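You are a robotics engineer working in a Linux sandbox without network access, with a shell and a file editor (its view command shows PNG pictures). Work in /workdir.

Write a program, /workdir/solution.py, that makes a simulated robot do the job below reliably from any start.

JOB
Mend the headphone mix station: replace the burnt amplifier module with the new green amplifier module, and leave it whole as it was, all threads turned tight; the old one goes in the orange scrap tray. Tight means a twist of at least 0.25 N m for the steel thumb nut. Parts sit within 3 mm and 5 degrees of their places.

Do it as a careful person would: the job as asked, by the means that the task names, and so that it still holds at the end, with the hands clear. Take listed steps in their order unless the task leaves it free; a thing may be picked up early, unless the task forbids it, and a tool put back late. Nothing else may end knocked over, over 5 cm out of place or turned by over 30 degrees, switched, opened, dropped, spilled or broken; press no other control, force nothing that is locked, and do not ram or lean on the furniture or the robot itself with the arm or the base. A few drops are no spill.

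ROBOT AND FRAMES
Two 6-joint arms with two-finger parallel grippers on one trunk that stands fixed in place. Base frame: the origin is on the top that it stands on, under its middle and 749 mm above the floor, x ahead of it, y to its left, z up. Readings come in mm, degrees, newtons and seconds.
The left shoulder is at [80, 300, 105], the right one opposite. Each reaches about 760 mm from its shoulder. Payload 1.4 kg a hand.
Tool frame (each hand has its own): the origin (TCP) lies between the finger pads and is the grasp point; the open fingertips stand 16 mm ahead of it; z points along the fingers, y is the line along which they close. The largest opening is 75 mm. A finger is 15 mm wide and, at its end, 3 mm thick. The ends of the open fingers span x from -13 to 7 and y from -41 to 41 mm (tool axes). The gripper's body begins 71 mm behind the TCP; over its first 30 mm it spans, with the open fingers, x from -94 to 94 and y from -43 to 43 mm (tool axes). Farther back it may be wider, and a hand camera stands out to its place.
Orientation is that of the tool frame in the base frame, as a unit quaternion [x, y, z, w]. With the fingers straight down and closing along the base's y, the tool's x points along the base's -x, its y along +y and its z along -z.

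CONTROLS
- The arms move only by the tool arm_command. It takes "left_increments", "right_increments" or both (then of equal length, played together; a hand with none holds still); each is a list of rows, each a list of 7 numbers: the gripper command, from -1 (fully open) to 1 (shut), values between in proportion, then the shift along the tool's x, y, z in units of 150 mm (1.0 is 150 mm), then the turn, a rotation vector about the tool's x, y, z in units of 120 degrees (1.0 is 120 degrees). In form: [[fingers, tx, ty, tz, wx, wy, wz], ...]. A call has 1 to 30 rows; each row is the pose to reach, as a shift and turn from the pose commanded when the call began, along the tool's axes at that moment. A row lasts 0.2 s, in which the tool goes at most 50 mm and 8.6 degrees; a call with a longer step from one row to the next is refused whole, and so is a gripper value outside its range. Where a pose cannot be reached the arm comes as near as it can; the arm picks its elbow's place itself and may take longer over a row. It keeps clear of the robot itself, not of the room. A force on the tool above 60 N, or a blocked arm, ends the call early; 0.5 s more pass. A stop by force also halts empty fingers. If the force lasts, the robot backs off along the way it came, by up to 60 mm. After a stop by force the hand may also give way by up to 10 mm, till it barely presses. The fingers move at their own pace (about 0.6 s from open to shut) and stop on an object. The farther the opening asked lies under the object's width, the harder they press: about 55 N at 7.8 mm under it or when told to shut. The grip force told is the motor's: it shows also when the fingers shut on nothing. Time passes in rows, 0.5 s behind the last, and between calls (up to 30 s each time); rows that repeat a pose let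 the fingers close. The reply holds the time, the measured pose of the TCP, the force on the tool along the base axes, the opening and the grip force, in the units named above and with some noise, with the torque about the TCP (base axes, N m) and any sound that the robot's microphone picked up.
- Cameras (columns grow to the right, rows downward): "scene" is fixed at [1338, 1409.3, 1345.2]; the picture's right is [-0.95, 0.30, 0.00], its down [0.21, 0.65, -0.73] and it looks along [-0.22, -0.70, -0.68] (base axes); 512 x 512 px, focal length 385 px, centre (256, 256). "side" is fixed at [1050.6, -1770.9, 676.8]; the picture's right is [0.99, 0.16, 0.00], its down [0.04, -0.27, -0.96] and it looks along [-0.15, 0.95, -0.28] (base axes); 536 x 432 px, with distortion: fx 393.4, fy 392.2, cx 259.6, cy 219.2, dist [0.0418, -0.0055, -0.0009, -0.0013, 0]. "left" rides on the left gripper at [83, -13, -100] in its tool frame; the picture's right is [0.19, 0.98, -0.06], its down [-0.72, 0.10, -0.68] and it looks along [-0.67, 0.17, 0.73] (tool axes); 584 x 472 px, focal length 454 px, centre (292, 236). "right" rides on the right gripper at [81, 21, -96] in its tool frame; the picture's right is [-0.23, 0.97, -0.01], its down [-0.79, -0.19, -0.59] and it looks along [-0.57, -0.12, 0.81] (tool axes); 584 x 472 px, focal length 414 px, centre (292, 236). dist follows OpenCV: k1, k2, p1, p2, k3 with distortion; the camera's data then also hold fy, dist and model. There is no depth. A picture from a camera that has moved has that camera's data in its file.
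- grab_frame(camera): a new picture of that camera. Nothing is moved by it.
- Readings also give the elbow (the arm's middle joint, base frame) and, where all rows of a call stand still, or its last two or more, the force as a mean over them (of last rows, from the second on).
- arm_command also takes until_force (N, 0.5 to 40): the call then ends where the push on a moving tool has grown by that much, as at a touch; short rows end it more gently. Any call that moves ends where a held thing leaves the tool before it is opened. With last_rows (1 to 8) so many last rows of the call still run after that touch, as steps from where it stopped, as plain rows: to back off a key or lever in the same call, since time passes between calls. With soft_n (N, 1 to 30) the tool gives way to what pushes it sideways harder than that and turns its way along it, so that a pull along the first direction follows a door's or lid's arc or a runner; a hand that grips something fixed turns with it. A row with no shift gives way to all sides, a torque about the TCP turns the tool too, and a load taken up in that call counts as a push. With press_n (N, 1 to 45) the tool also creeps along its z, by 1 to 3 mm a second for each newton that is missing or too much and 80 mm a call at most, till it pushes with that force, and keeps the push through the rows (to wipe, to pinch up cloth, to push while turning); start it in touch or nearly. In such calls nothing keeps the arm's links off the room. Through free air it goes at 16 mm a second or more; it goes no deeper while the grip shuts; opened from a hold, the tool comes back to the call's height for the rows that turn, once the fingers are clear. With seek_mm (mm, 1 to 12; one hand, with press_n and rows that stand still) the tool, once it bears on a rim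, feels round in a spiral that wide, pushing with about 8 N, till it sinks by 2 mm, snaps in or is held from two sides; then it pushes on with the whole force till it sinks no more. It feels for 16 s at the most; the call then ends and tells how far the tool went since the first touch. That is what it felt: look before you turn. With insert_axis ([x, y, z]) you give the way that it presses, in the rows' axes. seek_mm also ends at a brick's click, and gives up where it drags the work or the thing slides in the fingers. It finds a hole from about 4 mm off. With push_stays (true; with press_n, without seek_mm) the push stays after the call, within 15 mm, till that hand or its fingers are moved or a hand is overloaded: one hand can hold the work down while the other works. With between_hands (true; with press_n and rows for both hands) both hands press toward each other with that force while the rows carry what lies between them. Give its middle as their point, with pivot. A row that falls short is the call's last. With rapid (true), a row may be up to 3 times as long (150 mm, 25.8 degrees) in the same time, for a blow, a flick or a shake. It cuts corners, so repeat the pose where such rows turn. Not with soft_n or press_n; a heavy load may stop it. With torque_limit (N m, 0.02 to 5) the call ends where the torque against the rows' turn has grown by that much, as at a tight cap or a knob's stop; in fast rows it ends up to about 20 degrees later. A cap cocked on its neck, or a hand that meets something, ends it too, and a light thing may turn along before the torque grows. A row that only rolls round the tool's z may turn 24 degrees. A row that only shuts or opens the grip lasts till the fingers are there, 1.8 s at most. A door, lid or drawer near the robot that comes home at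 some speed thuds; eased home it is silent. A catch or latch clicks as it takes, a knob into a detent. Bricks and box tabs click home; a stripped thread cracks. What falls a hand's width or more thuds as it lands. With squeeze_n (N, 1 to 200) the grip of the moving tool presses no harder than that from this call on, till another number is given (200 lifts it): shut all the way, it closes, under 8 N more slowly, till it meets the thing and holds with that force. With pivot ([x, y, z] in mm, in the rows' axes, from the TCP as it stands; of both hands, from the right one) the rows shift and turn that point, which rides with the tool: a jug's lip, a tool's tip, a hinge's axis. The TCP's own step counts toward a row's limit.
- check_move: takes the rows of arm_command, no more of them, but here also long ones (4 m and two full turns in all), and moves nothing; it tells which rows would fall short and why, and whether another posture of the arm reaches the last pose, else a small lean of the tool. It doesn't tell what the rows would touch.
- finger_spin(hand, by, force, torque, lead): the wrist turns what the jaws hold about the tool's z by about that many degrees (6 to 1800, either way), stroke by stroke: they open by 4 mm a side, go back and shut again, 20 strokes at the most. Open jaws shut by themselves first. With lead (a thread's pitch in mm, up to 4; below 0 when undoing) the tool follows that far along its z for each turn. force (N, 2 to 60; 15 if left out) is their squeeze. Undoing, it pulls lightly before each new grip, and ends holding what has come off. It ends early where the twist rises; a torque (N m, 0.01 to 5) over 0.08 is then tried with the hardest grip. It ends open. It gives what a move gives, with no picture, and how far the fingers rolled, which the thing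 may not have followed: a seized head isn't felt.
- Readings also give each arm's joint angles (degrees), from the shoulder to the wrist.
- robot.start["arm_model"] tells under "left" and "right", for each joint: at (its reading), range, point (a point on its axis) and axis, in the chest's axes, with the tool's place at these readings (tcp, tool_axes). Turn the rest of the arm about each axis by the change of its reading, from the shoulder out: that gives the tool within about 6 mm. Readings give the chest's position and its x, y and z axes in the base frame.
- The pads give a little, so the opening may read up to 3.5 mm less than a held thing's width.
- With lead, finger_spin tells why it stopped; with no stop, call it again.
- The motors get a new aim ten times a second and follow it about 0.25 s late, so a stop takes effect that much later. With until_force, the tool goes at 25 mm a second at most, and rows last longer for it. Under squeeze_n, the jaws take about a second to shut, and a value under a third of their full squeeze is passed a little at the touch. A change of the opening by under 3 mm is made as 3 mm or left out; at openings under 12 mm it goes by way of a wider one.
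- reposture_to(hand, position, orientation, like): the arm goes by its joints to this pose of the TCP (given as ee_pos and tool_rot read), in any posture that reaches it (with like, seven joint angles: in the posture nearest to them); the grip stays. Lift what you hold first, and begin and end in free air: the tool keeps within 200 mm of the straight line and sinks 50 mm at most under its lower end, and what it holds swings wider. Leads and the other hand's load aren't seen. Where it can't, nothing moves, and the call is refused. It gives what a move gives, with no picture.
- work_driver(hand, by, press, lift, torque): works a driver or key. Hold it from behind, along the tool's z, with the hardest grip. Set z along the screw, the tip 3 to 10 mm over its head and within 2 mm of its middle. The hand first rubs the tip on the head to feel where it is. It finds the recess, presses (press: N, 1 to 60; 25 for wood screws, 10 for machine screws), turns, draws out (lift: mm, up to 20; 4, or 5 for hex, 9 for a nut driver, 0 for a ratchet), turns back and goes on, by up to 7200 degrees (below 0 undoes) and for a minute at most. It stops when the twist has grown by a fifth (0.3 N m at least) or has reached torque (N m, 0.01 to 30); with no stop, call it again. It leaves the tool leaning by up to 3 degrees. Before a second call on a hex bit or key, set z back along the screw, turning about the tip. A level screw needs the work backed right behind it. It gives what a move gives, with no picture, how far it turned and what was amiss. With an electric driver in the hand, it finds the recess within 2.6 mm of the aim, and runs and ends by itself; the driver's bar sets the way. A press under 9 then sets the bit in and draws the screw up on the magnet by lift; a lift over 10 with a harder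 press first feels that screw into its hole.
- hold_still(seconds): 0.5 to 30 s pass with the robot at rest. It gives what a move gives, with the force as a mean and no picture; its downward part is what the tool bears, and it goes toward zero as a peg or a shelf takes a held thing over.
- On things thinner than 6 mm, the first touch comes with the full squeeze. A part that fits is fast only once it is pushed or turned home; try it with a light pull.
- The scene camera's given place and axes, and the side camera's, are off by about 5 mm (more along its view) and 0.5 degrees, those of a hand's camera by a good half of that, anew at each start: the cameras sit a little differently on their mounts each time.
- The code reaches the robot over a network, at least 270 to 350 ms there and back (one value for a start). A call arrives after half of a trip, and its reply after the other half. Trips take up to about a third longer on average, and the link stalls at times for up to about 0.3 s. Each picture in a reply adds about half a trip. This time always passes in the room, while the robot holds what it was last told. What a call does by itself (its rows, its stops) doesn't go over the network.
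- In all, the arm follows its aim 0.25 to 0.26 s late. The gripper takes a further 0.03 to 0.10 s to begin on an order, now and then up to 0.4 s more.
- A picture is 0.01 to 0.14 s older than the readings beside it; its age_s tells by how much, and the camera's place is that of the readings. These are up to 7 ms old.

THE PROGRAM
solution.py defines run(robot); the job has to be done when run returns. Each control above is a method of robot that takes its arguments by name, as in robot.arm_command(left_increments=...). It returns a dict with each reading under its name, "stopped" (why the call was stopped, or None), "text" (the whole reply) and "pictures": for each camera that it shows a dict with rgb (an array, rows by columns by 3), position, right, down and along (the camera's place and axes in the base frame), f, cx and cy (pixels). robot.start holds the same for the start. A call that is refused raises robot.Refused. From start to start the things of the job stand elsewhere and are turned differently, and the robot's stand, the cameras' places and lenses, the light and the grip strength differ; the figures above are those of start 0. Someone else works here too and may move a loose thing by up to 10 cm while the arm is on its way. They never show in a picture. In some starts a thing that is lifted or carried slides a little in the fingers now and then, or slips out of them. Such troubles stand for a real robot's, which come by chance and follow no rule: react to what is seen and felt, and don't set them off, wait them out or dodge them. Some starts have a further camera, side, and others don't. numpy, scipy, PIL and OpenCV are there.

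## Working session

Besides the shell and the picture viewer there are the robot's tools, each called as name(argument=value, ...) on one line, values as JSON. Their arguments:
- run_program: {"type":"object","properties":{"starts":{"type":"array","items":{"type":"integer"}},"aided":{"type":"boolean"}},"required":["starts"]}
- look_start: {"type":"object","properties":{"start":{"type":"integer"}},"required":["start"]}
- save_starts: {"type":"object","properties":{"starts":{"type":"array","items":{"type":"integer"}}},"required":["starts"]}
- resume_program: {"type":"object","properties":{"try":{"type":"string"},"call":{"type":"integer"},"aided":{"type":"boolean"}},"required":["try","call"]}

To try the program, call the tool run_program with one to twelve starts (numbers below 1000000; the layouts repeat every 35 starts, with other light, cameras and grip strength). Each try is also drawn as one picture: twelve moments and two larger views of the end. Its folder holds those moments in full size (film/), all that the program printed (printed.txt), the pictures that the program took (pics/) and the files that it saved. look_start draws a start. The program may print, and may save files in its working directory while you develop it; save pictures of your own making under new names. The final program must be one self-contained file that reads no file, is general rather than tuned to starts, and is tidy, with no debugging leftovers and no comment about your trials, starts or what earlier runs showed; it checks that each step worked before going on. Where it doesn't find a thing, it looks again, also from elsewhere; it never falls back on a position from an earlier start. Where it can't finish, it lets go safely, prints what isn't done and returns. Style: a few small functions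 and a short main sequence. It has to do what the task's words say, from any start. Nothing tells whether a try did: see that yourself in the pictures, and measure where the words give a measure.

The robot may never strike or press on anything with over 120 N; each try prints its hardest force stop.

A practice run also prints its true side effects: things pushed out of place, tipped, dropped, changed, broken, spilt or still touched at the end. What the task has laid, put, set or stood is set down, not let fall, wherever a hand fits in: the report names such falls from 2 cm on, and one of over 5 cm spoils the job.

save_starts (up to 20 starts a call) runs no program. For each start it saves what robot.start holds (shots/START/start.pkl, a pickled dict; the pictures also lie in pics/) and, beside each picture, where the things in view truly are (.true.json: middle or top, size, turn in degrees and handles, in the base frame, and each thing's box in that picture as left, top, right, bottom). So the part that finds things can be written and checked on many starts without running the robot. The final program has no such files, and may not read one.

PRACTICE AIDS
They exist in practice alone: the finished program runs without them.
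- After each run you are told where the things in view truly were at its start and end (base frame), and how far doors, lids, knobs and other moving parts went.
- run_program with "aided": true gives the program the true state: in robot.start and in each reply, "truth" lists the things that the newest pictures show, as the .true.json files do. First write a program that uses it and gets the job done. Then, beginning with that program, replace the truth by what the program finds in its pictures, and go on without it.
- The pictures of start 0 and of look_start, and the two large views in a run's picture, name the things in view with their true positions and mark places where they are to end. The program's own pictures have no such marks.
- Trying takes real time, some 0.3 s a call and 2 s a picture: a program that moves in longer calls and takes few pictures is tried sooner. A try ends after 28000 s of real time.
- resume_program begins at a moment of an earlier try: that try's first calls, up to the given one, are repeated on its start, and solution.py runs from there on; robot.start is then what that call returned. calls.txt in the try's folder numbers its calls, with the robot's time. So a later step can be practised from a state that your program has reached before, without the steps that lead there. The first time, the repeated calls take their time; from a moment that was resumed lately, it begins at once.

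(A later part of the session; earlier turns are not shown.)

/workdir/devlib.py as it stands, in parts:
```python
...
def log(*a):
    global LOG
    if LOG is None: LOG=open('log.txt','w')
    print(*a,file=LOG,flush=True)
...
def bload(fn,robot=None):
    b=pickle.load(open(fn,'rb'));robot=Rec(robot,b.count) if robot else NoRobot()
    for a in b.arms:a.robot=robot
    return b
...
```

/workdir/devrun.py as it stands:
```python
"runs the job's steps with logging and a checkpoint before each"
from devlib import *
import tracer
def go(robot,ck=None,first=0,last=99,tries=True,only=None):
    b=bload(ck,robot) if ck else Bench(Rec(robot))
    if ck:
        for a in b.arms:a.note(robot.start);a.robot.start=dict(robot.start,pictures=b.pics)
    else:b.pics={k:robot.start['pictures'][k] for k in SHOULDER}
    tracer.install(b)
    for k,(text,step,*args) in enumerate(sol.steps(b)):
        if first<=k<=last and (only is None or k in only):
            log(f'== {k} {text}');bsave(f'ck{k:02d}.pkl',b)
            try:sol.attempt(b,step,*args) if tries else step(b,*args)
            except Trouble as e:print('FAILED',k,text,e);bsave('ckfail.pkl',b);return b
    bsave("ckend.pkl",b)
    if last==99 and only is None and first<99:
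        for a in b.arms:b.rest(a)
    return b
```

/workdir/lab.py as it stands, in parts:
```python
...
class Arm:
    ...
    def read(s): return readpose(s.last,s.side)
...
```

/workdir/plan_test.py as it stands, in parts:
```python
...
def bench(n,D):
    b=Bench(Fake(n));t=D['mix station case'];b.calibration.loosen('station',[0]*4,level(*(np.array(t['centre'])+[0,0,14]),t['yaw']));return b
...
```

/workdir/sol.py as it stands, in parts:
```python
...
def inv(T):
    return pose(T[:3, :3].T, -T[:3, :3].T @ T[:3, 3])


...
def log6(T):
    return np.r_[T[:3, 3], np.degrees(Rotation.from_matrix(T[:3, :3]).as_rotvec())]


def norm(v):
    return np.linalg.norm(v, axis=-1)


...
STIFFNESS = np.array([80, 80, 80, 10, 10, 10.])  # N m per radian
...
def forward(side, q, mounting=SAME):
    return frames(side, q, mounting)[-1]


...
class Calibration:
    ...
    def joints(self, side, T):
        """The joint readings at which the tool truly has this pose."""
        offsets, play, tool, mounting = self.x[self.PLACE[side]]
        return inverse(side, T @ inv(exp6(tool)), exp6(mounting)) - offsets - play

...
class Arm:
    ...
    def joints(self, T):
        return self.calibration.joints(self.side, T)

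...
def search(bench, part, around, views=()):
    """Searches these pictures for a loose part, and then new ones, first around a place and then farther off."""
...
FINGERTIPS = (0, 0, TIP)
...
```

```bash
cd /workdir && for s in 364 376 392; do echo == $s; grep -n "== 10" runs/065_start$s/log.txt; awk '/== 10/{f=1} f' runs/065_start$s/log.txt | grep -E "push |touch_down|snap|enter" | cut -c1-200 | sed -E 's/\[[^]]*\] =//' | head -24; done; ls runs/065_start364/*.pkl | grep ck; grep -hE "push (left|right) (22|34|0) " runs/049_start44/log.txt runs/051_start57/log.txt runs/052_start41/log.txt runs/052_start42/log.txt | grep seat | sed -E 's/\[[^]]*\] =//' | cut -c1-150 | grep -A1 -E " (22|34) " | head -60
```

```text
== 364
396:== 10 plug in the new module
 657 t1168 > enter  left 22 34
  672 touch_down  left 0 <function seat_in_view at 0x7f = (390.7 -11.0 4.2 y53.4 t0.0) F[-5.3  3.7  1.2] w29.1 seat[-0.37 -1.39  5.82 -0.39 -0.04 -0.26] 
  673 push left 9   F[ 2.8 -2.4 14.6] w29.1 seat[-0.02 -1.39  4.94 -0.87 -0.08 -0.26] 
  674 push left 0   F[-4.6  2.   1.1] w29.1 seat[-0.1  -1.86  5.77 -0.98 -0.07 -0.37] 
  692 touch_down  left 1 <function seat_in_view at 0x7f = (390.7 -10.9 4.2 y53.4 t0.0) F[-2.   2.5  0.2] w29.1 seat[-0.43  0.36  6.3   0.05  0.15 -0.1 ] 
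  693 push left 9   F[-0.9  0.9 11.5] w29.1 seat[-0.79  0.77  3.67  0.24  0.11 -0.27] 
  694 push left 0   F[-2.1  0.7  2.2] w29.1 seat[-0.63  0.36  4.25  0.02  0.13 -0.25] 
  708 touch_down  left 2 <function seat_in_view at 0x7f = (391.2 -11.4 4.2 y53.4 t0.0) F[-0.5  0.5  1.9] w29.1 seat[-0.43 -3.25  5.14 -0.32 -0.02 -0.06] 
  709 push left 9   F[-2.2  3.7 10.4] w29.1 seat[-0.65 -2.47  3.98 -0.35 -0.04 -0.11] 
  710 push left 0   F[ 5.8 -4.   4.3] w29.1 seat[-0.34 -3.21  5.32 -0.78  0.03 -0.04] 
  719 touch_down  left 3 <function seat_in_view at 0x7f = (390.9 -10.3 4.2 y53.4 t0.0) F[-0.1  0.6  0.6] w29.1 seat[-0.3   0.71  6.19 -0.04 -0.22 -0.16] 
  720 push left 9   F[-2.6  1.6 11.4] w29.1 seat[-1.43  1.41  2.77  0.06 -0.22 -0.31] 
  721 push left 0   F[-2.   2.6  2. ] w29.1 seat[-0.98  0.82  4.14 -0.2  -0.2  -0.24] 
  755 touch_down  left 4 <function seat_in_view at 0x7f = (390.7 -11.7 4.2 y53.4 t0.0) F[ 2.2 -1.3  1.8] w29.1 seat[-1.11  0.42  6.45 -0.02  0.01 -0.29] 
  756 push left 9   F[ 1.7 -1.6 13.3] w29.1 seat[-1.4   0.9   5.09 -0.14  0.04 -0.33] 
  757 push left 0   F[-3.2  2.8  0.2] w29.1 seat[-0.72  0.41  5.83 -0.29  0.03 -0.25] 
  772 touch_down  left 5 <function seat_in_view at 0x7f = (392.1 -10.4 4.1 y53.4 t0.0) F[-1.8  1.5 -0.2] w29.1 seat[ 0.62 -0.32  7.81 -0.09  0.37  0.45] 
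  773 push left 9   F[ 2.8 -2.6 11.6] w29.1 seat[ 0.75  0.31  3.33 -0.13  0.41  0.46] 
  774 push left 0   F[-0.4 -1.7  1.8] w29.1 seat[ 0.51 -0.02  5.08 -0.28  0.52  0.38] 
  780 touch_down  left 6 <function seat_in_view at 0x7f = (390.1 -10.5 4.2 y53.4 t0.0) F[-0.3 -0.9  0.8] w29.1 seat[-0.19  0.32  7.41 -0.14  0.14  0.11] 
  781 push left 9   F[ 2.9 -2.9 12.1] w29.1 seat[-0.25  0.72  3.12 -0.35  0.17  0.09] 
  782 push left 0   F[ 5.5 -4.4  2.8] w29.1 seat[-0.99  0.38  4.28 -0.54  0.19  0.01] 
  794 touch_down  left 7 <function seat_in_view at 0x7f = (391.7 -11.8 4.1 y53.5 t0.0) F[ 0.8 -0.1  0.5] w29.1 seat[-0.61 -0.74  6.87 -0.33  0.26  0.06] 
  795 push left 9   F[ 2.1 -0.3 12.4] w29.1 seat[-2.11  1.35  4.53 -0.25  0.27 -0.05] 
== 376
401:== 10 plug in the new module
 657 t1217 > enter  left 22 34
  672 touch_down  left 0 <function seat_in_view at 0x7f = (326.1 -16.9 15.2 y24.1 t0.0) F[0.8 0.  3.5] w28.9 seat[ 0.61 -1.1   6.37 -0.23  0.39  0.15] 
  673 push left 9   F[-1.2  0.4 13. ] w28.9 seat[ 0.67 -0.52  2.66 -0.09  0.26  0.08] 
  674 push left 0   F[ 2.2 -1.5  2.8] w28.9 seat[ 0.33 -1.2   5.07 -0.49  0.44  0.05] 
  682 touch_down  left 1 <function seat_in_view at 0x7f = (326.1 -16.9 15.1 y24.1 t0.0) F[ 0.2 -0.6  3.2] w28.9 seat[-0.2  -0.78  6.19 -0.3   0.07 -0.12] 
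  683 push left 9   F[-0.4  0.2 12.5] w28.9 seat[ 0.09 -0.55  2.23  0.04 -0.12 -0.2 ] 
  684 push left 0   F[ 5.2 -4.3  3.9] w28.9 seat[-0.35 -1.37  4.81 -0.5   0.02 -0.14] 
  704 touch_down  left 2 <function seat_in_view at 0x7f = (326.1 -17.4 15.0 y24.1 t0.0) F[-1.8  3.4  0.4] w28.9 seat[ 0.04 -0.71  5.98  0.15 -0.31 -0.02] 
  705 push left 9   F[-0.2 -0.5 13.4] w28.9 seat[ 0.48 -0.54  2.08  0.45 -0.52 -0.1 ] 
  706 push left 0   F[ 6.7 -4.2  3.5] w28.9 seat[ 0.56 -1.39  4.49 -0.13 -0.43  0.01] 
  716 touch_down  left 3 <function seat_in_view at 0x7f = (326.2 -16.2 14.9 y24.0 t0.0) F[-2.2  2.1  1.1] w28.9 seat[-0.48 -0.79  5.14  0.19 -0.2  -0.05] 
  717 push left 9   F[ 5.  -4.2 13.3] w28.9 seat[ 0.29 -0.87  2.73  0.18 -0.41 -0.06] 
  718 push left 0   F[ 2.5 -0.6  3. ] w28.9 seat[-0.79 -1.34  5.08 -0.09 -0.3  -0.13] 
  740 touch_down  left 4 <function seat_in_view at 0x7f = (325.3 -17.4 14.9 y24.1 t0.0) F[-4.8  6.5 -0.9] w28.9 seat[-1.83 -0.    5.81  0.13  0.01 -0.16] 
  741 push left 9   F[ 3.6 -2.5 14.8] w28.9 seat[-1.62 -0.5   2.13  0.26 -0.16 -0.17] 
  742 push left 0   F[0.  0.6 2.5] w28.9 seat[-1.85 -0.94  4.37 -0.17  0.01 -0.15] 
  757 touch_down  left 5 <function seat_in_view at 0x7f = (326.8 -16.9 14.8 y24.1 t0.0) F[ 1.  -0.9  2.7] w28.9 seat[ 0.98 -0.84  4.51 -0.06 -0.14 -0.06] 
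  758 push left 9   F[-0.2  0.1 12.8] w28.9 seat[ 1.65 -0.29  2.49  0.24 -0.24 -0.04] 
  759 push left 0   F[-0.3  1.   1.7] w28.9 seat[ 1.16 -0.6   4.91 -0.27 -0.2  -0.  ] 
  771 touch_down  left 6 <function seat_in_view at 0x7f = (325.5 -15.7 14.8 y24.1 t0.0) F[-2.8  1.7  0.6] w28.9 seat[-0.7   1.48  4.08  0.22  0.14  0.2 ] 
  772 push left 9   F[ 1.  -2.2 11.8] w28.9 seat[-0.21 -0.21  2.01 -0.05  0.05  0.08] 
  773 push left 0   F[-1.4  0.2  0.7] w28.9 seat[-1.42 -0.11  4.17 -0.3   0.25  0.07] 
  785 touch_down  left 7 <function seat_in_view at 0x7f = (326.1 -17.5 14.8 y24.1 t0.0) F[ 0.  -0.3  2.2] w28.9 seat[-1.05 -0.73  6.18  0.06  0.35  0.16] 
  786 push left 9   F[ 2.3 -2.  13.1] w28.9 seat[-0.31 -0.39  2.51  0.23  0.12  0.02] 
== 392
377:== 10 plug in the new module
 597 t1092 > enter  right 22 34
  616 touch_down  right 0 <function seat_in_view at 0x7f = (245.9 -210.3 11.5 y-99.6 t0.0) F[-0.9 -1.1  5. ] w29.1 seat[-0.19 -0.92  5.4  -1.11  0.15 -0.1 ] 
  617 push right 9   F[ 0.7  0.2 14.6] w29.1 seat[ 0.45  0.11  3.73 -1.04 -0.1  -0.14] 
  618 push right 0   F[0.9 0.  5.8] w29.1 seat[-0.58 -0.67  4.59 -1.2   0.19 -0.11] 
  628 touch_down  right 1 <function seat_in_view at 0x7f = (245.7 -210.0 11.4 y-99.7 t0.0) F[-0.7  0.2  4.1] w29.1 seat[ 0.15 -0.7   5.34 -0.31 -0.08 -0.01] 
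  629 push right 9   F[-0.9  0.4 14.3] w29.1 seat[ 0.9   0.05  3.72 -0.07 -0.26 -0.01] 
  630 push right 0   F[ 1.6 -1.2  3.4] w29.1 seat[-0.14 -0.46  4.85 -0.01  0.14  0.12] 
  642 touch_down  right 2 <function seat_in_view at 0x7f = (245.1 -210.1 11.4 y-99.6 t0.0) F[-2.8 -0.6  3.6] w29.1 seat[ 0.54 -3.09  5.28 -0.76 -0.14 -0.04] 
  643 push right 9   F[ 0.5 -0.1 14.8] w29.1 seat[ 1.1  -2.74  4.59 -0.69 -0.32 -0.04] 
  644 push right 0   F[ 0.1 -0.4  5.1] w29.1 seat[ 0.07 -3.2   5.46 -0.75 -0.12  0.07] 
  660 touch_down  right 3 <function seat_in_view at 0x7f = (246.0 -210.6 11.4 y-99.7 t0.0) F[-1.9 -1.7  4.8] w29.1 seat[ 0.01 -0.93  5.74  1.19  0.28  0.32] 
  661 push right 9   F[ 1.2 -0.1 14.6] w29.1 seat[ 0.27 -0.34  4.24  1.37  0.18  0.34] 
  662 push right 0   F[0.6 0.2 4.7] w29.1 seat[ 0.33 -0.15  5.02  1.28  0.46  0.14] 
  679 touch_down  right 4 <function seat_in_view at 0x7f = (245.5 -209.2 11.3 y-99.7 t0.0) F[-0.5 -1.9  4.1] w29.1 seat[ 0.49 -2.86  5.12 -0.59 -0.18 -0.02] 
  680 push right 9   F[-0.4 -1.  14.7] w29.1 seat[ 0.99 -2.42  4.44 -0.47 -0.33  0.1 ] 
  681 push right 0   F[0.5 0.  4.3] w29.1 seat[ 0.1  -3.01  5.51 -0.6  -0.05  0.09] 
  696 touch_down  right 5 <function seat_in_view at 0x7f = (245.1 -211.2 11.3 y-99.7 t0.0) F[-1.6  0.3  4.2] w29.1 seat[ 0.88 -0.42  5.74 -0.29 -0.44 -0.03] 
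  697 push right 9   F[ 3.   2.  15.3] w29.1 seat[ 1.1  -0.17  3.95 -0.1  -0.67  0.17] 
  698 push right 0   F[0.8 0.7 4.6] w29.1 seat[ 0.52 -0.3   5.02 -0.19 -0.38  0.03] 
  712 touch_down  right 6 <function seat_in_view at 0x7f = (246.8 -210.6 11.2 y-99.8 t0.0) F[-1.5 -0.4  3.7] w29.1 seat[-0.67 -0.66  5.57 -1.13 -0.03 -0.28] 
  713 push right 9   F[ 0.4  0.  15.2] w29.1 seat[-0.16 -0.04  3.96 -0.95 -0.17 -0.27] 
  714 push right 0   F[0.6 0.3 5.5] w29.1 seat[-0.58 -0.33  5.03 -1.1   0.16 -0.23] 
  728 touch_down  right 7 <function seat_in_view at 0x7f = (244.7 -209.7 11.1 y-99.7 t0.0) F[-2.3 -0.6  3.2] w29.1 seat[-0.16 -0.13  5.66 -1.    0.16 -0.2 ] 
  729 push right 9   F[ 2.5  0.6 15.6] w29.1 seat[-0.18  0.54  3.57 -0.83 -0.04 -0.04] 
runs/065_start364/ck00.pkl
runs/065_start364/ck01.pkl
runs/065_start364/ck02.pkl
runs/065_start364/ck03.pkl
runs/065_start364/ck04.pkl
runs/065_start364/ck05.pkl
runs/065_start364/ck06.pkl
runs/065_start364/ck07.pkl
runs/065_start364/ck08.pkl
runs/065_start364/ck09.pkl
runs/065_start364/ck10.pkl
runs/065_start364/ckfail.pkl
  747 push right 22   F[-1.3 -0.2 24.9] w28.9 seat[ 1.33  0.84 -0.64  0.55 -0.09 -0.35] 
  748 push right 0   F[0.8 1.3 2.2] w28.9 seat[ 0.62 -0.09  0.75  0.45 -0.07 -0.22] 
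--
  1449 push right 22   F[ 0.  -0.4 23.1] w19.0 seat[ 0.6  -0.26 -1.63 -1.12 -1.12 -0.32] 
  1450 push right 0   F[-1.4 -0.3  1.1] w19.0 seat[-0.75 -1.17  0.01 -1.11 -0.44 -0.03] 
  1484 push right 22   F[ 1.   1.9 23.8] w20.1 seat[-1.26 -3.27 -2.14 -1.82 -0.17 -0.09] 
  1485 push right 0   F[ 0.4 -0.2  1.1] w20.1 seat[-0.7  -0.19  1.18 -0.97 -0.4  -0.08] 
 1486 push right 34   F[ 1.5  0.  32.5] w20.1 seat[-1.1  -3.69 -5.54 -2.2  -0.23 -0.29] 
 1487 push right 0   F[-2.3 -1.2 -0.9] w20.1 seat[-0.26 -0.47 -0.19 -1.01 -0.33 -0.22] 
  1619 push right 22   F[ 1.8  0.6 23. ] w19.7 seat[-2.75 -1.2  -2.84 -2.23 -0.34 -0.09] 
  1620 push right 0   F[ 0.1 -0.2 -1.3] w19.7 seat[-1.38 -0.83 -0.86 -1.99 -0.76 -0.05] 
 1621 push right 34   F[ 0.3  0.6 31.9] w19.7 seat[-2.7  -2.84 -6.38 -2.8  -0.35  0.02] 
 1622 push right 0   F[1.1 2.  0.3] w19.7 seat[-1.22 -0.37 -0.93 -1.58 -0.79  0.  ] 
  1664 push right 22   F[ 2.6  0.1 24.7] w19.7 seat[-0.59 -0.46 -1.8  -2.13  0.4   0.13] 
  1665 push right 0   F[ 1.3 -0.1  2.9] w19.7 seat[-0.22 -1.12  0.68 -2.03  0.29  0.23] 
 1666 push right 34   F[-0.9  0.3 32.5] w19.7 seat[-1.42 -2.34 -5.52 -2.79  0.55  0.22] 
 1667 push right 0   F[1.4 1.3 1. ] w19.7 seat[-0.57 -1.27 -0.67 -2.07  0.35  0.4 ] 
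  1697 push right 22   F[ 2.1 -2.  25.6] w19.7 seat[-1.09 -2.09 -1.29 -1.64  0.83  0.15] 
  1698 push right 0   F[ 0.6 -0.8  2.6] w19.7 seat[-1.11 -1.76  0.72 -1.32  0.92  0.14] 
--
  632 push left 22   F[ 1.9 -3.1 23.5] w29.2 seat[ 3.07  3.62 -5.09  0.95 -1.22  0.04] 
  633 push left 0   F[-2.2  2.  -0.9] w29.2 seat[ 2.14 -0.65  3.08 -0.3   0.18  0.32] 
 634 push left 34   F[ 0.5 -2.1 34. ] w29.2 seat[  5.8    5.88 -12.97   1.43  -2.49  -0.22] 
 635 push left 0   F[-4.9  4.5 -3.3] w29.2 seat[ 0.43  0.84  2.68 -0.22 -0.41  0.05] 
--
  948 push right 22   F[ 1.   0.6 22.9] w19.4 seat[-0.19 -1.37 -2.89  0.41  1.03  0.15] 
  949 push right 0   F[4.9 0.3 0.3] w19.4 seat[ 0.65 -0.31 -0.35  0.35  0.71  0.21] 
  979 push right 22   F[ 0.8  1.  23.2] w19.9 seat[-1.41 -2.5  -3.03  0.08  1.37 -0.1 ] 
  980 push right 0   F[-1.3 -1.  -0.4] w19.9 seat[-0.18 -0.8  -0.03  0.24  0.81 -0.1 ] 
  1011 push right 22   F[ 3.8 -0.2 25. ] w19.9 seat[-2.02 -0.44 -4.58  0.14  1.12 -0.06] 
  1012 push right 0   F[ 1.2 -1.9 -0.9] w19.9 seat[ 1.05 -0.29 -0.21  0.24  0.23  0.12] 
  1040 push right 22   F[ 3.2  1.2 22. ] w19.4 seat[-4.23  0.71 -6.68  0.62  2.13  0.13] 
  1041 push right 0   F[ 1.5 -0.2  0.1] w19.4 seat[-0.48 -0.57 -0.78  0.48  0.96 -0.19] 
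  1070 push right 22   F[ 1.7 -0.3 26.5] w20.1 seat[-3.94 -0.05  5.31  0.03  1.29  0.41] 
  1071 push right 0   F[4.3 0.9 6.4] w20.1 seat[-0.46 -0.9  11.04  0.06  0.08  0.16] 
  1082 push right 22   F[ 1.5  0.9 27.7] w20.1 seat[-4.52 -0.64  4.57  0.05  0.89  0.22] 
  1083 push right 0   F[-1.7 -1.   1.1] w20.1 seat[-1.07 -0.92 10.1   0.14 -0.14  0.15] 
  1094 push right 22   F[-0.8  0.3 23.7] w19.9 seat[-3.85  0.1   3.6   0.21  1.13  0.05] 
  1095 push right 0   F[-0.4 -1.   2.9] w19.9 seat[ 0.35 -0.97 10.19  0.13 -0.26  0.03] 
  1106 push right 22   F[ 1.3  0.6 26.5] w20.1 seat[-3.13  0.53  4.03  0.61  1.2  -0.02] 
  1107 push right 0   F[ 0.9 -0.2  3.5] w19.9 seat[0.81 1.12 9.97 0.68 0.01 0.04] 
  1122 push right 22   F[-1.6  0.8 25.2] w19.9 seat[-6.5   0.45  3.39 -0.56  0.76  0.31] 
  1123 push right 0   F[-1.5 -0.8  3.3] w19.9 seat[-1.95 -0.29  9.77 -0.63 -0.63  0.14] 
  1140 push right 22   F[ 0.9 -0.1 27. ] w19.9 seat[-3.62 -1.74  4.41 -0.03  0.91  0.13] 
  1141 push right 0   F[1.7 0.4 5.4] w19.9 seat[ 0.29 -1.19 10.28  0.12 -0.44  0.03] 
  1156 push right 22   F[-0.5  0.4 26.4] w19.9 seat[-5.18  1.12  4.15 -0.05  0.88 -0.16] 
  1157 push right 0   F[2.9 0.7 5.4] w19.9 seat[-1.04  1.03 10.07 -0.11 -0.29 -0.22] 
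  1170 push right 22   F[ 5.8  3.1 22.4] w19.9 seat[-5.83 -1.65 -8.21 -0.55  2.13  0.11] 
  1171 push right 0   F[3.8 2.2 1.7] w19.9 seat[-2.2  -3.05 -2.43 -0.54  0.98 -0.18] 
--
  625 push left 22   F[-0.3 -1.8 22.9] w29.1 seat[ 3.61 -3.31 -4.56 -0.65 -0.63  0.11] 
  626 push left 0   F[ 1.5 -2.1 -0.2] w29.1 seat[-0.53 -0.96  0.74  0.03  0.3   0.13] 
--
  948 push right 22   F[ 1.7  1.4 22.9] w19.8 seat[ 3.88  4.07 -2.44  2.69 -1.29  0.16] 
  949 push right 0   F[2.1 2.9 2.5] w19.8 seat[ 1.07  0.13  1.63  1.62 -0.44  0.08] 
 950 push right 34   F[ 1.2  2.4 34. ] w19.8 seat[ 3.49  5.39 -6.38  3.08 -1.3   0.1 ] 
 951 push right 0   F[2.3 3.7 0.9] w19.8 seat[ 0.93  0.18  1.62  1.33 -0.48  0.15] 
  993 push right 22   F[ 1.1  1.4 24. ] w19.8 seat[ 2.24  3.64 -1.84  2.4  -0.46  0.07] 
  994 push right 0   F[1.7 2.6 2.7] w19.8 seat[-0.42 -0.31  2.32  1.29  0.1  -0.09] 
 995 push right 34   F[ 1.9 -0.1 33. ] w19.8 seat[ 2.61  4.85 -6.39  2.87 -0.47  0.2 ] 
```

```bash
cd /workdir && cat > x2.py <<'EOF'
import glob,re
for f in sorted(glob.glob('runs/0[456]*/log.txt')):
    if f[5:8]<'045' or f[5:8]=='065':continue
    t=open(f).read()
    m=re.search(r'== 10 .*?(== 11|\Z)',t,re.S)
    if not m:continue
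    out=[];snap=False;N=None
    for l in m.group(0).split('\n'):
        if 'snap' in l:snap=True
        k=re.search(r'push (left|right) (\d+) .*seat\[(.*?)\]',l)
        if k:
            if k.group(2)!='0':N=k.group(2)
            else:out.append(f"{N}:{float(k.group(3).split()[2]):.1f}{'*' if snap else ''}");snap=False
    print(f[5:-8],' '.join(out))
EOF
python x2.py
```

```text
045_start2 22:5.3 22:3.1 34:0.5*
045_start26 22:5.5 22:0.8*
045_start3 22:6.4 22:1.6*
045_start9 
047_start61 22:5.3 22:3.0 34:0.7*
047_start71 22:0.8*
047_start84 22:1.1*
047_start9 22:1.0*
049_start119 22:5.5 22:2.8 34:0.3*
049_start44 22:0.8*
049_start48 22:0.8*
050_start131 22:1.3*
050_start154 22:1.1*
050_start43 22:1.1*
050_start79 22:6.4 22:6.5 22:2.5*
051_start106 22:0.7*
051_start57 22:3.1 34:2.7
051_start64 22:1.4*
051_start68 22:0.9*
051_start70 22:0.8*
052_start37 22:10.5 22:11.0 22:10.6 22:10.3 22:2.7 34:0.3*
052_start38 22:5.5 22:5.4 22:5.7 22:2.9 34:0.4*
052_start39 22:1.1*
052_start40 22:2.6 34:-0.3*
052_start41 22:0.7*
052_start42 22:3.6 22:7.2 22:3.0 34:0.8*
053_start45 22:1.7*
053_start46 22:0.5*
053_start47 
053_start50 22:2.9 34:1.0*
053_start51 22:1.1*
053_start78 22:4.8 22:4.9 22:4.7 22:4.5 34:4.9 22:5.8 22:5.0 22:4.2 34:0.3*
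055_start47 22:0.9*
056_start52 22:5.2 22:2.7 34:0.6*
056_start53 22:5.9 22:1.6*
056_start55 22:5.3 22:5.5 22:4.5 22:4.5 22:2.8 34:0.3*
056_start56 22:5.5 22:4.6 22:2.4 34:0.2*
056_start58 22:1.4*
056_start59 22:4.4 34:4.8 22:5.4 22:4.4 34:4.3 22:5.1 22:2.7 34:0.7*
060_start334 22:1.0*
060_start340 22:4.7 22:4.8 22:4.8 22:3.1 34:0.7*
060_start350 22:1.3*
060_start351 22:2.9 34:1.3*
060_start352 22:0.2*
060_start353 22:5.8 22:0.8*
060_start354 22:1.0*
060_start355 22:0.7*
062_start54 22:1.5*
```

```bash
cd /workdir && cat > solution.py <<'EOF'
import sys;sys.path.insert(0,'/workdir')
from devrun import *
_enter=sol.enter
def weak(bench,arm,pushes,*a):
    return _enter(bench,arm,((20,) if arm.part is bench.new else (10,)) if len(pushes)==2 else pushes,*a)
sol.enter=weak
def run(robot):
    cks=[f'/workdir/runs/065_start{n}/ck10.pkl' for n in (364,376,392)]
    ck=min(cks,key=lambda f:sum(norm(np.array(a.angles)-robot.start[a.side+'_joint angles']) for a in bload(f).arms))
    go(robot,ck,10)
EOF
python - <<'EOF'
import sys;sys.path.insert(0,'/workdir')
from devlib import *
for n in (364,376,392):print(n,bload(f'/workdir/runs/065_start{n}/ck10.pkl').count)
EOF
```

```text
364 641
376 643
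392 583
```

resume_program(try="065_start364", call=641)

```text
start 364: the program ran to its end; ended at 2375 s after 735 calls; force stops 1, the hardest at 60 N; side effects: none; picture: runs/066_start364/film.png
truly, at the start (base frame, mm): mix station case middle [403.0, -17.0, 21.0], turned 55.0 degrees; mix station faceplate middle [403.0, -17.0, 43.0], turned 55.0 degrees; green amplifier module middle [423.0, 359.0, 13.0], turned -134.0 degrees; steel thumb nut middle [325.0, -67.0, 42.0], turned 55.0 degrees; steel thumb nut middle [425.0, 73.0, 42.0], turned 55.0 degrees; red level knob middle [380.0, -104.0, 47.0], turned 55.0 degrees; yellow level knob middle [404.0, -70.0, 47.0], turned 55.0 degrees; green level knob middle [429.0, -36.0, 47.0], turned 55.0 degrees; blue level knob middle [453.0, -1.0, 47.0], turned 55.0 degrees; white level knob middle [478.0, 33.0, 47.0], turned 55.0 degrees; orange scrap tray top [270.0, 219.0, 5.0], turned -142.0 degrees; grey spares board middle [355.0, 294.0, 0.0], turned 104.0 degrees; orange scrap tray middle [270.0, 219.0, 12.0], turned -142.0 degrees; pink polishing cloth middle [195.0, -557.0, 10.0], its own corners [[210.0, -668.0, -7.0], [189.0, -576.0, -8.0], [103.0, -503.0, -8.0], [292.0, -538.0, -8.0]], 32% lying open; blue album cassette middle [331.0, -322.0, -271.0], turned -179.0 degrees; black stylus scale middle [379.0, 266.0, -295.0], turned 98.0 degrees
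truly, at the end (base frame, mm): mix station case middle [401.0, -18.0, 21.0], turned 56.0 degrees; mix station faceplate middle [400.0, -18.0, 43.0], turned 56.0 degrees; green amplifier module middle [381.0, -4.0, 17.0], turned 57.0 degrees; steel thumb nut middle [324.0, -69.0, 42.0], turned 149.0 degrees; steel thumb nut middle [421.0, 72.0, 42.0], turned -27.0 degrees; red level knob middle [380.0, -105.0, 47.0], turned 55.0 degrees; yellow level knob middle [403.0, -70.0, 47.0], turned 57.0 degrees; green level knob middle [427.0, -36.0, 47.0], turned 55.0 degrees; blue level knob middle [451.0, -1.0, 47.0], turned 57.0 degrees; white level knob middle [295.0, -157.0, 3.0], turned 16.0 degrees; burnt amplifier module middle [271.0, 219.0, 17.0], turned -23.0 degrees; pink polishing cloth middle [195.0, -557.0, 10.0], its own corners [[210.0, -668.0, -7.0], [189.0, -576.0, -8.0], [103.0, -503.0, -8.0], [292.0, -538.0, -8.0]], 32% lying open; orange scrap tray middle [270.0, 219.0, 12.0], turned -142.0 degrees; grey spares board middle [355.0, 294.0, 0.0], turned 104.0 degrees
FAILED 17 put the blue knob back the station cannot be held down
```

```bash
cd /workdir; grep -E "==|snap|push (left|right) (46|54)| x |!|sits_right|recover" runs/066_start364/log.txt | cut -c1-330; awk '/== 17/{f=1} f' runs/066_start364/log.txt | cut -c1-220 | tail -75
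```

```text
== 10 plug in the new module
   ! 740 ['heard: snap', 'stopped in row 7 (right hand): the force on the tool passed its limit at 60 N (the readings are from after the stop); the commanded pose is now the measured one']
 740 push right 46 [ 48.59  41.06  65.99  72.41   1.41 -74.7 ] 0 0 15.80 =  F[0.7 1.3 0.6] w0.0 (-2.1 20.5 10.0 y69.9 t1.1) 
 740 x push_home: the station cannot be held down
740 t1282 > recover 
 757 push right 46 [  48.65   35.44   75.79   68.07    1.38 -104.61] 0 0 15.80 =  F[-0.2 -0.1 43. ] w0.0 (-6.1 26.3 -3.3 y100.0 t2.3) 
 770 push right 54 [37.66 41.85 65.45 71.92  1.12 74.39] 0 0 15.80 =  F[-1.5 -1.4 50.7] w0.0 (-3.6 24.9 -4.4 y-89.5 t1.7) 
 774 sits_right  right new module 2 3.50 = True  
== 11 put the faceplate back
== 12 screw the left thumb nut tight
   ! 921 ['stopped in row 23 (right hand): the torque grew by the amount asked; the commanded pose is now the measured one']
  929 sits_right  right left thumb nut 1.80 = True  
== 13 screw the right thumb nut tight
   ! 1029 ['stopped in row 8 (left hand): the torque grew by the amount asked; the commanded pose is now the measured one']
  1037 sits_right  left right thumb nut 1.80 = True  
== 14 put the red knob back
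   ! 1081 ['heard: snap']
 1081 push right 46 [ 37.78  27.8   81.    71.2    1.51 -56.9 ] 0 0 15.80 =  F[-2.6 -1.5 41.2] w0.0 (-87.0 -27.8 27.8 y40.2 t1.9) 
 1085 sits_right  right red knob 3 3.50 = True  
== 15 put the yellow knob back
   ! 1126 ['heard: snap']
 1126 push right 46 [  40.32   28.8    79.5    70.9     1.59 -104.  ] 0 0 15.80 =  F[ 0.2 -1.  42.2] w0.0 (-44.3 -27.5 25.6 y90.3 t2.0) 
 1130 sits_right  right yellow knob 3 3.50 = True  
== 16 put the green knob back
   ! 1181 ['heard: snap']
 1181 push right 46 [ 41.76  35.99  68.12  71.33   1.22 -92.39] 0 0 15.80 =  F[-3.5 -3.8 41.1] w0.0 (-8.0 -27.6 24.3 y79.7 t2.0) 
 1185 sits_right  right green knob 3 3.50 = True  
== 17 put the blue knob back
   ! 1223 ['heard: snap', 'stopped in row 11 (left hand): the arm was blocked (hand on something outside); the commanded pose is now the measured one']
 1223 push left 46 [-31.11  42.95  58.76  69.58   2.51 -86.6 ] 0 0 15.80 =  F[ 3.6 -1.8  3.8] w0.0 (42.2 -28.7 37.4 y0.1 t11.9) 
 1223 x push_home: the station cannot be held down
1223 t2116 > recover 
   ! 1242 ['stopped in row 11 (right hand): the arm was blocked (hand on something outside); the commanded pose is now the measured one']
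 1242 push right 46 [ 43.49  40.11  62.5   65.19   3.1  -80.7 ] 0 0 15.80 =  F[0.5 0.5 1.7] w0.0 (39.1 -34.4 37.9 y70.1 t12.5) 
 1242 x push_home: the station cannot be held down
1242 t2147 > recover 
 1262 push right 46 [32.79 44.37 54.79 72.81  1.   88.9 ] 0 0 15.80 =  F[ 0.5  1.1 43. ] w0.0 (30.9 -30.7 23.7 y-109.9 t4.8) 
   ! 1272 ['stopped in row 13 (right hand): the arm was blocked (hand on something outside); the commanded pose is now the measured one']
 1272 push right 54 [31.37 44.66 54.95 68.97 -4.09 67.91] 0 0 15.80 =  F[-2.3 -1.   1. ] w0.0 (40.6 -30.1 38.0 y-90.2 t12.8) 
 1272 x push_home: the station cannot be held down
1272 t2199 > recover 
   ! 1291 ['stopped in row 11 (left hand): the arm was blocked (hand on something outside); the commanded pose is now the measured one']
 1291 push left 46 [-40.87  41.93  60.61  68.69   2.59  94.  ] 0 0 15.80 =  F[ 0.6 -2.   2.7] w0.0 (43.8 -29.2 37.3 y169.7 t12.4) 
 1291 x push_home: the station cannot be held down
1291 t2233 > recover 
   ! 1314 ['stopped in row 10 (left hand): the arm was blocked (hand on something outside); the commanded pose is now the measured one']
 1314 push left 46 [-42.71  42.09  61.2   64.61  -2.9   72.7 ] 0 0 15.80 =  F[-0.2 -0.2  2.5] w0.0 (42.6 -28.0 37.6 y-170.5 t16.9) 
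 1314 x push_home: the station cannot be held down
1314 t2272 > recover 
   ! 1333 ['stopped in row 10 (left hand): the arm was blocked (hand on something outside); the commanded pose is now the measured one']
 1333 push left 46 [-30.71  38.2   68.2   60.5    2.6  -86.9 ] 0 0 15.80 =  F[ 0.6 -0.7  1.2] w0.0 (42.9 -32.0 38.1 y0.7 t17.1) 
 1333 x push_home: the station cannot be held down
1333 t2306 > recover 
 1353 push right 46 [ 43.13  43.22  56.6   71.79   0.99 -91.1 ] 0 0 15.80 =  F[ 0.1 -0.7 42.7] w0.0 (34.5 -26.6 22.8 y79.9 t5.2) 
   ! 1368 ['stopped in row 12 (left hand): the arm was blocked (hand on something outside); the commanded pose is now the measured one']
 1368 push left 54 [-31.26  38.22  68.    60.99   2.68 -86.9 ] 0 0 15.80 =  F[ 2.2 -0.9  1.5] w0.0 (40.6 -35.1 39.1 y0.6 t17.9) 
 1368 x push_home: the station cannot be held down
1368 t2365 > recover 
  1212 push left 0 [ -28.13   46.41   58.55   73.75   12.81 -113.81] =  F[ 3.8 -1.4  3. ] w19.9 seat[ 1.01 -0.54  1.18  0.36  0.2   0.15] 
 1212 t2099 > let_go  left
 1220 sight left 0.77/261 [ 0.14 -0.29  0.19 -0.24  0.01 -0.04] moved [ 0.04  0.13 -0.01]
   ! 1223 ['heard: snap', 'stopped in row 11 (left hand): the arm was blocked (hand on something outside); the commanded pose is now the measured one']
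 1223 push left 46 [-31.11  42.95  58.76  69.58   2.51 -86.6 ] 0 0 15.80 =  F[ 3.6 -1.8  3.8] w0.0 (42.2 -28.7 37.4 y0.1 t11.9) 
 1223 x push_home: the station cannot be held down
1223 t2116 > recover 
 1227 t2120 > find_station 
  1228 anchor left =  False [-0.13  0.05 -0.03 -0.15 -0.25 -0.  ] 
  1231 sight left 0.76/344 [ 1.64 -1.78  0.6   0.12 -0.06  0.28] moved [0.08 0.1  0.06]
1231 t2124 > push_home  blue knob
 1235 anchor right =  False [-0.13  0.04  0.25 -0.25  0.04 -0.18] 
 1238 sight right 0.87/325 [-0.28  1.49 -0.31 -0.03  0.18  0.21] moved [-0.02  0.08  0.01]
   ! 1242 ['stopped in row 11 (right hand): the arm was blocked (hand on something outside); the commanded pose is now the measured one']
 1242 push right 46 [ 43.49  40.11  62.5   65.19   3.1  -80.7 ] 0 0 15.80 =  F[0.5 0.5 1.7] w0.0 (39.1 -34.4 37.9 y70.1 t12.5) 
 1242 x push_home: the station cannot be held down
1242 t2147 > recover 
 1246 t2151 > find_station 
  1247 anchor right =  False [-0.12  0.02  0.18 -0.26 -0.26 -0.12] 
  1250 anchor left =  False [0.04 0.14 0.16 0.03 0.18 0.01] 
  1253 sight left 0.92/458 [-0.89 -0.19 -0.1   0.15 -0.04 -0.06] moved [-0.06 -0.08  0.  ]
1253 t2165 > push_home  blue knob
 1259 sight right 0.85/383 [ 0.84  0.04 -0.13 -0.02 -0.04 -0.01] moved [ 0.16 -0.04  0.02]
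 1262 push right 46 [32.79 44.37 54.79 72.81  1.   88.9 ] 0 0 15.80 =  F[ 0.5  1.1 43. ] w0.0 (30.9 -30.7 23.7 y-109.9 t4.8) 
 1263 push right 0 [32.79 44.37 54.79 72.81  1.   88.9 ] 0 0 15.80 =  F[-3.1 -1.1 -1.4] w0.0 (37.9 -31.3 39.2 y-110.2 t7.4) 
 1269 sight right 0.92/365 [-0.28 -1.64  0.29  0.22 -0.05 -0.2 ] moved [-0.   -0.14  0.01]
   ! 1272 ['stopped in row 13 (right hand): the arm was blocked (hand on something outside); the commanded pose is now the measured one']
 1272 push right 54 [31.37 44.66 54.95 68.97 -4.09 67.91] 0 0 15.80 =  F[-2.3 -1.   1. ] w0.0 (40.6 -30.1 38.0 y-90.2 t12.8) 
 1272 x push_home: the station cannot be held down
1272 t2199 > recover 
 1276 t2203 > find_station 
  1277 anchor right =  False [ 0.02  0.32 -0.27  0.09 -0.   -0.13] 
  1280 anchor left =  False [ 0.23 -0.01  0.23  0.02  0.28  0.3 ] 
  1283 sight left 0.89/440 [-1.66 -0.1   0.34  0.16  0.28 -0.24] moved [ 0.03 -0.06 -0.02]
1283 t2216 > push_home  blue knob
 1287 sight left 0.93/322 [ 0.93 -0.41  0.77  0.04 -0.28 -0.11] moved [-0.07 -0.25 -0.03]
   ! 1291 ['stopped in row 11 (left hand): the arm was blocked (hand on something outside); the commanded pose is now the measured one']
 1291 push left 46 [-40.87  41.93  60.61  68.69   2.59  94.  ] 0 0 15.80 =  F[ 0.6 -2.   2.7] w0.0 (43.8 -29.2 37.3 y169.7 t12.4) 
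 1291 x push_home: the station cannot be held down
1291 t2233 > recover 
 1295 t2237 > find_station 
  1296 anchor left =  False [ 0.04  0.15 -0.05 -0.11 -0.01 -0.04] 
  1301 anchor right =  False [-0.03  0.36 -0.19  0.04 -0.11  0.04] 
  1304 sight right 0.93/421 [-0.34  0.81 -0.9  -0.08  0.3   0.04] moved [ 0.14  0.05 -0.  ]
1304 t2252 > push_home  blue knob
 1310 sight left 0.85/368 [ 0.11 -0.27  0.14  0.23 -0.33 -0.05] moved [-0.17 -0.28  0.02]
   ! 1314 ['stopped in row 10 (left hand): the arm was blocked (hand on something outside); the commanded pose is now the measured one']
 1314 push left 46 [-42.71  42.09  61.2   64.61  -2.9   72.7 ] 0 0 15.80 =  F[-0.2 -0.2  2.5] w0.0 (42.6 -28.0 37.6 y-170.5 t16.9) 
 1314 x push_home: the station cannot be held down
1314 t2272 > recover 
 1318 t2277 > find_station 
  1319 anchor left =  False [ 0.1   0.16  0.28 -0.5   0.18  0.06] 
  1322 sight left 0.94/469 [-0.31  0.81  0.56  0.29  0.12  0.1 ] moved [0.09 0.59 0.12]
1322 t2283 > push_home  blue knob
 1328 sight left 0.75/267 [ 1.6  -0.72 -0.5  -0.03  0.34  0.39] moved [0.13 0.08 0.01]
   ! 1333 ['stopped in row 10 (left hand): the arm was blocked (hand on something outside); the commanded pose is now the measured one']
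 1333 push left 46 [-30.71  38.2   68.2   60.5    2.6  -86.9 ] 0 0 15.80 =  F[ 0.6 -0.7  1.2] w0.0 (42.9 -32.0 38.1 y0.7 t17.1) 
 1333 x push_home: the station cannot be held down
1333 t2306 > recover 
 1337 t2310 > find_station 
  1338 anchor left =  False [ 0.01  0.05  0.04 -0.15  0.02 -0.01] 
  1341 sight left 0.91/430 [-0.2   0.93 -0.39  0.22  0.09 -0.01] moved [ 0.02  0.05 -0.01]
1341 t2315 > push_home  blue knob
 1345 anchor right =  False [ 0.14  0.26 -0.14 -0.12 -0.04  0.12] 
 1350 sight right 0.86/330 [ 0.52  1.37  0.61 -0.01 -0.04  0.22] moved [0.07 0.04 0.01]
 1353 push right 46 [ 43.13  43.22  56.6   71.79   0.99 -91.1 ] 0 0 15.80 =  F[ 0.1 -0.7 42.7] w0.0 (34.5 -26.6 22.8 y79.9 t5.2) 
 1354 push right 0 [ 43.13  43.22  56.6   71.79   0.99 -91.1 ] 0 0 15.80 =  F[1.9 3.  3.4] w0.0 (40.3 -31.3 38.4 y79.8 t7.8) 
 1364 sight left 0.76/267 [-1.43  0.37  0.33 -0.05  0.2  -0.13] moved [-0.04  0.04 -0.01]
   ! 1368 ['stopped in row 12 (left hand): the arm was blocked (hand on something outside); the commanded pose is now the measured one']
 1368 push left 54 [-31.26  38.22  68.    60.99   2.68 -86.9 ] 0 0 15.80 =  F[ 2.2 -0.9  1.5] w0.0 (40.6 -35.1 39.1 y0.6 t17.9) 
 1368 x push_home: the station cannot be held down
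1368 t2365 > recover 
 1372 t2370 > find_station 
  1373 anchor left =  False [-0.17  0.19 -0.22 -0.11 -0.32 -0.1 ] 
  1376 sight left 0.75/357 [ 1.65 -0.77  0.24  0.08 -0.12  0.16] moved [0.07 0.02 0.01]
```

```bash
cd /workdir && cat > x2.py <<'EOF'
from devlib import *
import re,glob
b=bload('runs/066_start364/ck17.pkl');A={a.side:a for a in b.arms}
stop=None
for l in open('runs/066_start364/log.txt'):
    m=re.search(r'stopped in row (\d+)',l)
    if m and ('blocked' in l or 'limit' in l):stop=int(m.group(1))
    m=re.search(r'push (left|right) (46|54) \[(.*?)\]',l)
    if m:
        a=A[m.group(1)];N=int(m.group(2));q=np.array(m.group(3).split(),float)
        bend=a.bend(N,q,FINGERTIPS);full=bend+np.clip(bend,-a.lag[:,1],a.lag[:,1]);rows=int(np.abs((full-bend/N*3)*STIFFNESS).max()/130)+1
        d=log6(inv(forward(a.side,q))@forward(a.side,q+full))
        print(a.side,N,'rows',rows,'stop',stop,'bend',bend,'torque',np.radians(bend)*STIFFNESS,'disp %.0f rot %.0f'%(norm(d[:3]),norm(d[3:])));stop=None
R=[]
for f in glob.glob('runs/0[56]*/joints.txt'):
    for l in open(f):
        w=l.split()
        if w[2].endswith('/push'):
            v=np.array(w[4:],float);c,q=v[18:24],v[24:30];d=log6(inv(forward(w[1],q))@forward(w[1],c))
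            R.append((f[5:-11],w[0],w[2],c-q,norm(d[:3]),norm(d[3:]),v[-1]))
for name,key in (('disp',lambda r:r[4]),('rot',lambda r:r[5]),('j2',lambda r:abs(r[3][1])),('j3',lambda r:abs(r[3][2])),('j4',lambda r:abs(r[3][3])),('j5',lambda r:abs(r[3][4]))):
    print(name)
    for r in sorted(R,key=key)[-4:]:print('   ',*r[:4],'%.0f mm %.0f deg %.0f N'%r[4:])
EOF
python x2.py; grep -l blocked runs/0[456]*/log.txt; grep -h -A1 blocked runs/0[45]*/log.txt runs/060*/log.txt| cut -c1-200 | head -30
```

```text
right 46 rows 9 stop 7 bend [ -0.    13.71   7.99  -2.43 -12.36   0.18] torque [-0.   19.14 11.16 -0.42 -2.16  0.03] disp 154 rot 24
right 46 rows 9 stop None bend [ -0.    13.75   8.71   3.75 -12.37   0.07] torque [-0.   19.2  12.16  0.65 -2.16  0.01] disp 166 rot 30
right 54 rows 10 stop None bend [-0.   16.23  9.41 -2.58 12.01 -0.11] torque [-0.   22.66 13.14 -0.45  2.1  -0.02] disp 177 rot 27
right 46 rows 8 stop None bend [ -0.    11.54   7.49  -6.33 -10.98   0.17] torque [-0.   16.12 10.45 -1.11 -1.92  0.03] disp 119 rot 18
right 46 rows 8 stop None bend [ -0.    12.94   8.75   3.74 -12.58   0.08] torque [-0.   18.07 12.22  0.65 -2.2   0.01] disp 153 rot 30
right 46 rows 9 stop None bend [ -0.    14.15   9.04   5.83 -12.57   0.91] torque [-0.   19.76 12.62  1.02 -2.19  0.16] disp 172 rot 33
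left 46 rows 10 stop 11 bend [ -0.    15.41   9.49   9.46 -13.51   1.78] torque [-0.   21.52 13.25  1.65 -2.36  0.31] disp 199 rot 39
right 46 rows 10 stop 11 bend [ -0.    15.45   9.84  12.28 -13.71   2.52] torque [-0.   21.57 13.74  2.14 -2.39  0.44] disp 207 rot 42
right 46 rows 10 stop None bend [-0.   15.52  9.44  9.23 10.65 -1.62] torque [-0.   21.67 13.18  1.61  1.86 -0.28] disp 195 rot 38
right 54 rows 12 stop 13 bend [-0.   18.21 11.04 10.46 16.27 -2.86] torque [-0.   25.43 15.41  1.83  2.84 -0.5 ] disp 226 rot 45
left 46 rows 10 stop 11 bend [-0.   15.52  9.7  11.16  9.28 -1.8 ] torque [-0.   21.66 13.55  1.95  1.62 -0.31] disp 200 rot 39
left 46 rows 10 stop 10 bend [-0.   15.47  9.64 10.64 13.19 -2.49] torque [-0.   21.6  13.46  1.86  2.3  -0.43] disp 203 rot 40
left 46 rows 10 stop 10 bend [ -0.    15.5   10.12  14.56 -13.39   2.65] torque [-0.   21.64 14.13  2.54 -2.34  0.46] disp 217 rot 44
right 46 rows 10 stop None bend [ -0.    15.5    9.55  10.04 -12.29   1.69] torque [-0.   21.64 13.33  1.75 -2.14  0.29] disp 199 rot 39
left 54 rows 11 stop 12 bend [ -0.    18.15  11.83  16.67 -15.81   3.04] torque [-0.   25.34 16.52  2.91 -2.76  0.53] disp 244 rot 51
disp
    060_start355 145 g/push [ -0.09  10.15   6.27  12.87 -16.52  -0.42] 184 mm 34 deg 24 N
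    052_start42 316 g/push [ 0.34  8.83  6.64 21.79  7.36 -1.95] 188 mm 37 deg 26 N
    052_start40 639 g/push [  0.27  11.74   7.75  10.76 -19.21   0.29] 194 mm 36 deg 31 N
    060_start355 498 g/push [ 0.34  9.27  6.62 25.31  5.55 -4.68] 208 mm 39 deg 24 N
rot
    066_start364 1353 g/push [  0.03  15.24   8.95   9.69 -12.02   2.1 ] 183 mm 36 deg 43 N
    050_start79 552 g/push [ 0.38  8.89  5.98 18.55 -9.12 -4.25] 181 mm 37 deg 24 N
    052_start42 316 g/push [ 0.34  8.83  6.64 21.79  7.36 -1.95] 188 mm 37 deg 26 N
    060_start355 498 g/push [ 0.34  9.27  6.62 25.31  5.55 -4.68] 208 mm 39 deg 24 N
j2
    066_start364 1181 g/push [  0.15  13.61   8.3    6.01 -12.1    1.2 ] 156 mm 30 deg 41 N
    066_start364 1353 g/push [  0.03  15.24   8.95   9.69 -12.02   2.1 ] 183 mm 36 deg 43 N
    066_start364 1262 g/push [-0.03 15.35  8.37  9.35 10.28 -1.69] 178 mm 35 deg 43 N
    066_start364 770 g/push [-0.27 15.53  9.06 -3.04 11.79 -0.17] 163 mm 25 deg 51 N
j3
    066_start364 1262 g/push [-0.03 15.35  8.37  9.35 10.28 -1.69] 178 mm 35 deg 43 N
    066_start364 757 g/push [ -0.01  13.27   8.44   4.11 -11.95   0.12] 153 mm 28 deg 43 N
    066_start364 1353 g/push [  0.03  15.24   8.95   9.69 -12.02   2.1 ] 183 mm 36 deg 43 N
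    066_start364 770 g/push [-0.27 15.53  9.06 -3.04 11.79 -0.17] 163 mm 25 deg 51 N
j4
    052_start42 316 g/push [ 0.34  8.83  6.64 21.79  7.36 -1.95] 188 mm 37 deg 26 N
    051_start57 909 g/push [ 0.07  8.61  5.99 22.36  8.42 -5.14] 181 mm 35 deg 25 N
    052_start40 417 g/push [ 0.25  8.88  6.28 22.54  4.49 -4.96] 183 mm 35 deg 25 N
    060_start355 498 g/push [ 0.34  9.27  6.62 25.31  5.55 -4.68] 208 mm 39 deg 24 N
j5
    052_start37 730 g/push [ 0.17  6.04  4.17 -0.19 19.02  1.5 ] 102 mm 22 deg 28 N
    052_start40 639 g/push [  0.27  11.74   7.75  10.76 -19.21   0.29] 194 mm 36 deg 31 N
    052_start37 784 g/push [-0.04  5.79  4.75 -1.05 19.91  0.56] 105 mm 22 deg 29 N
    051_start57 634 g/push [ -0.    11.43   6.24   3.47 -21.64   0.21] 172 mm 30 deg 34 N
runs/066_start364/log.txt
```

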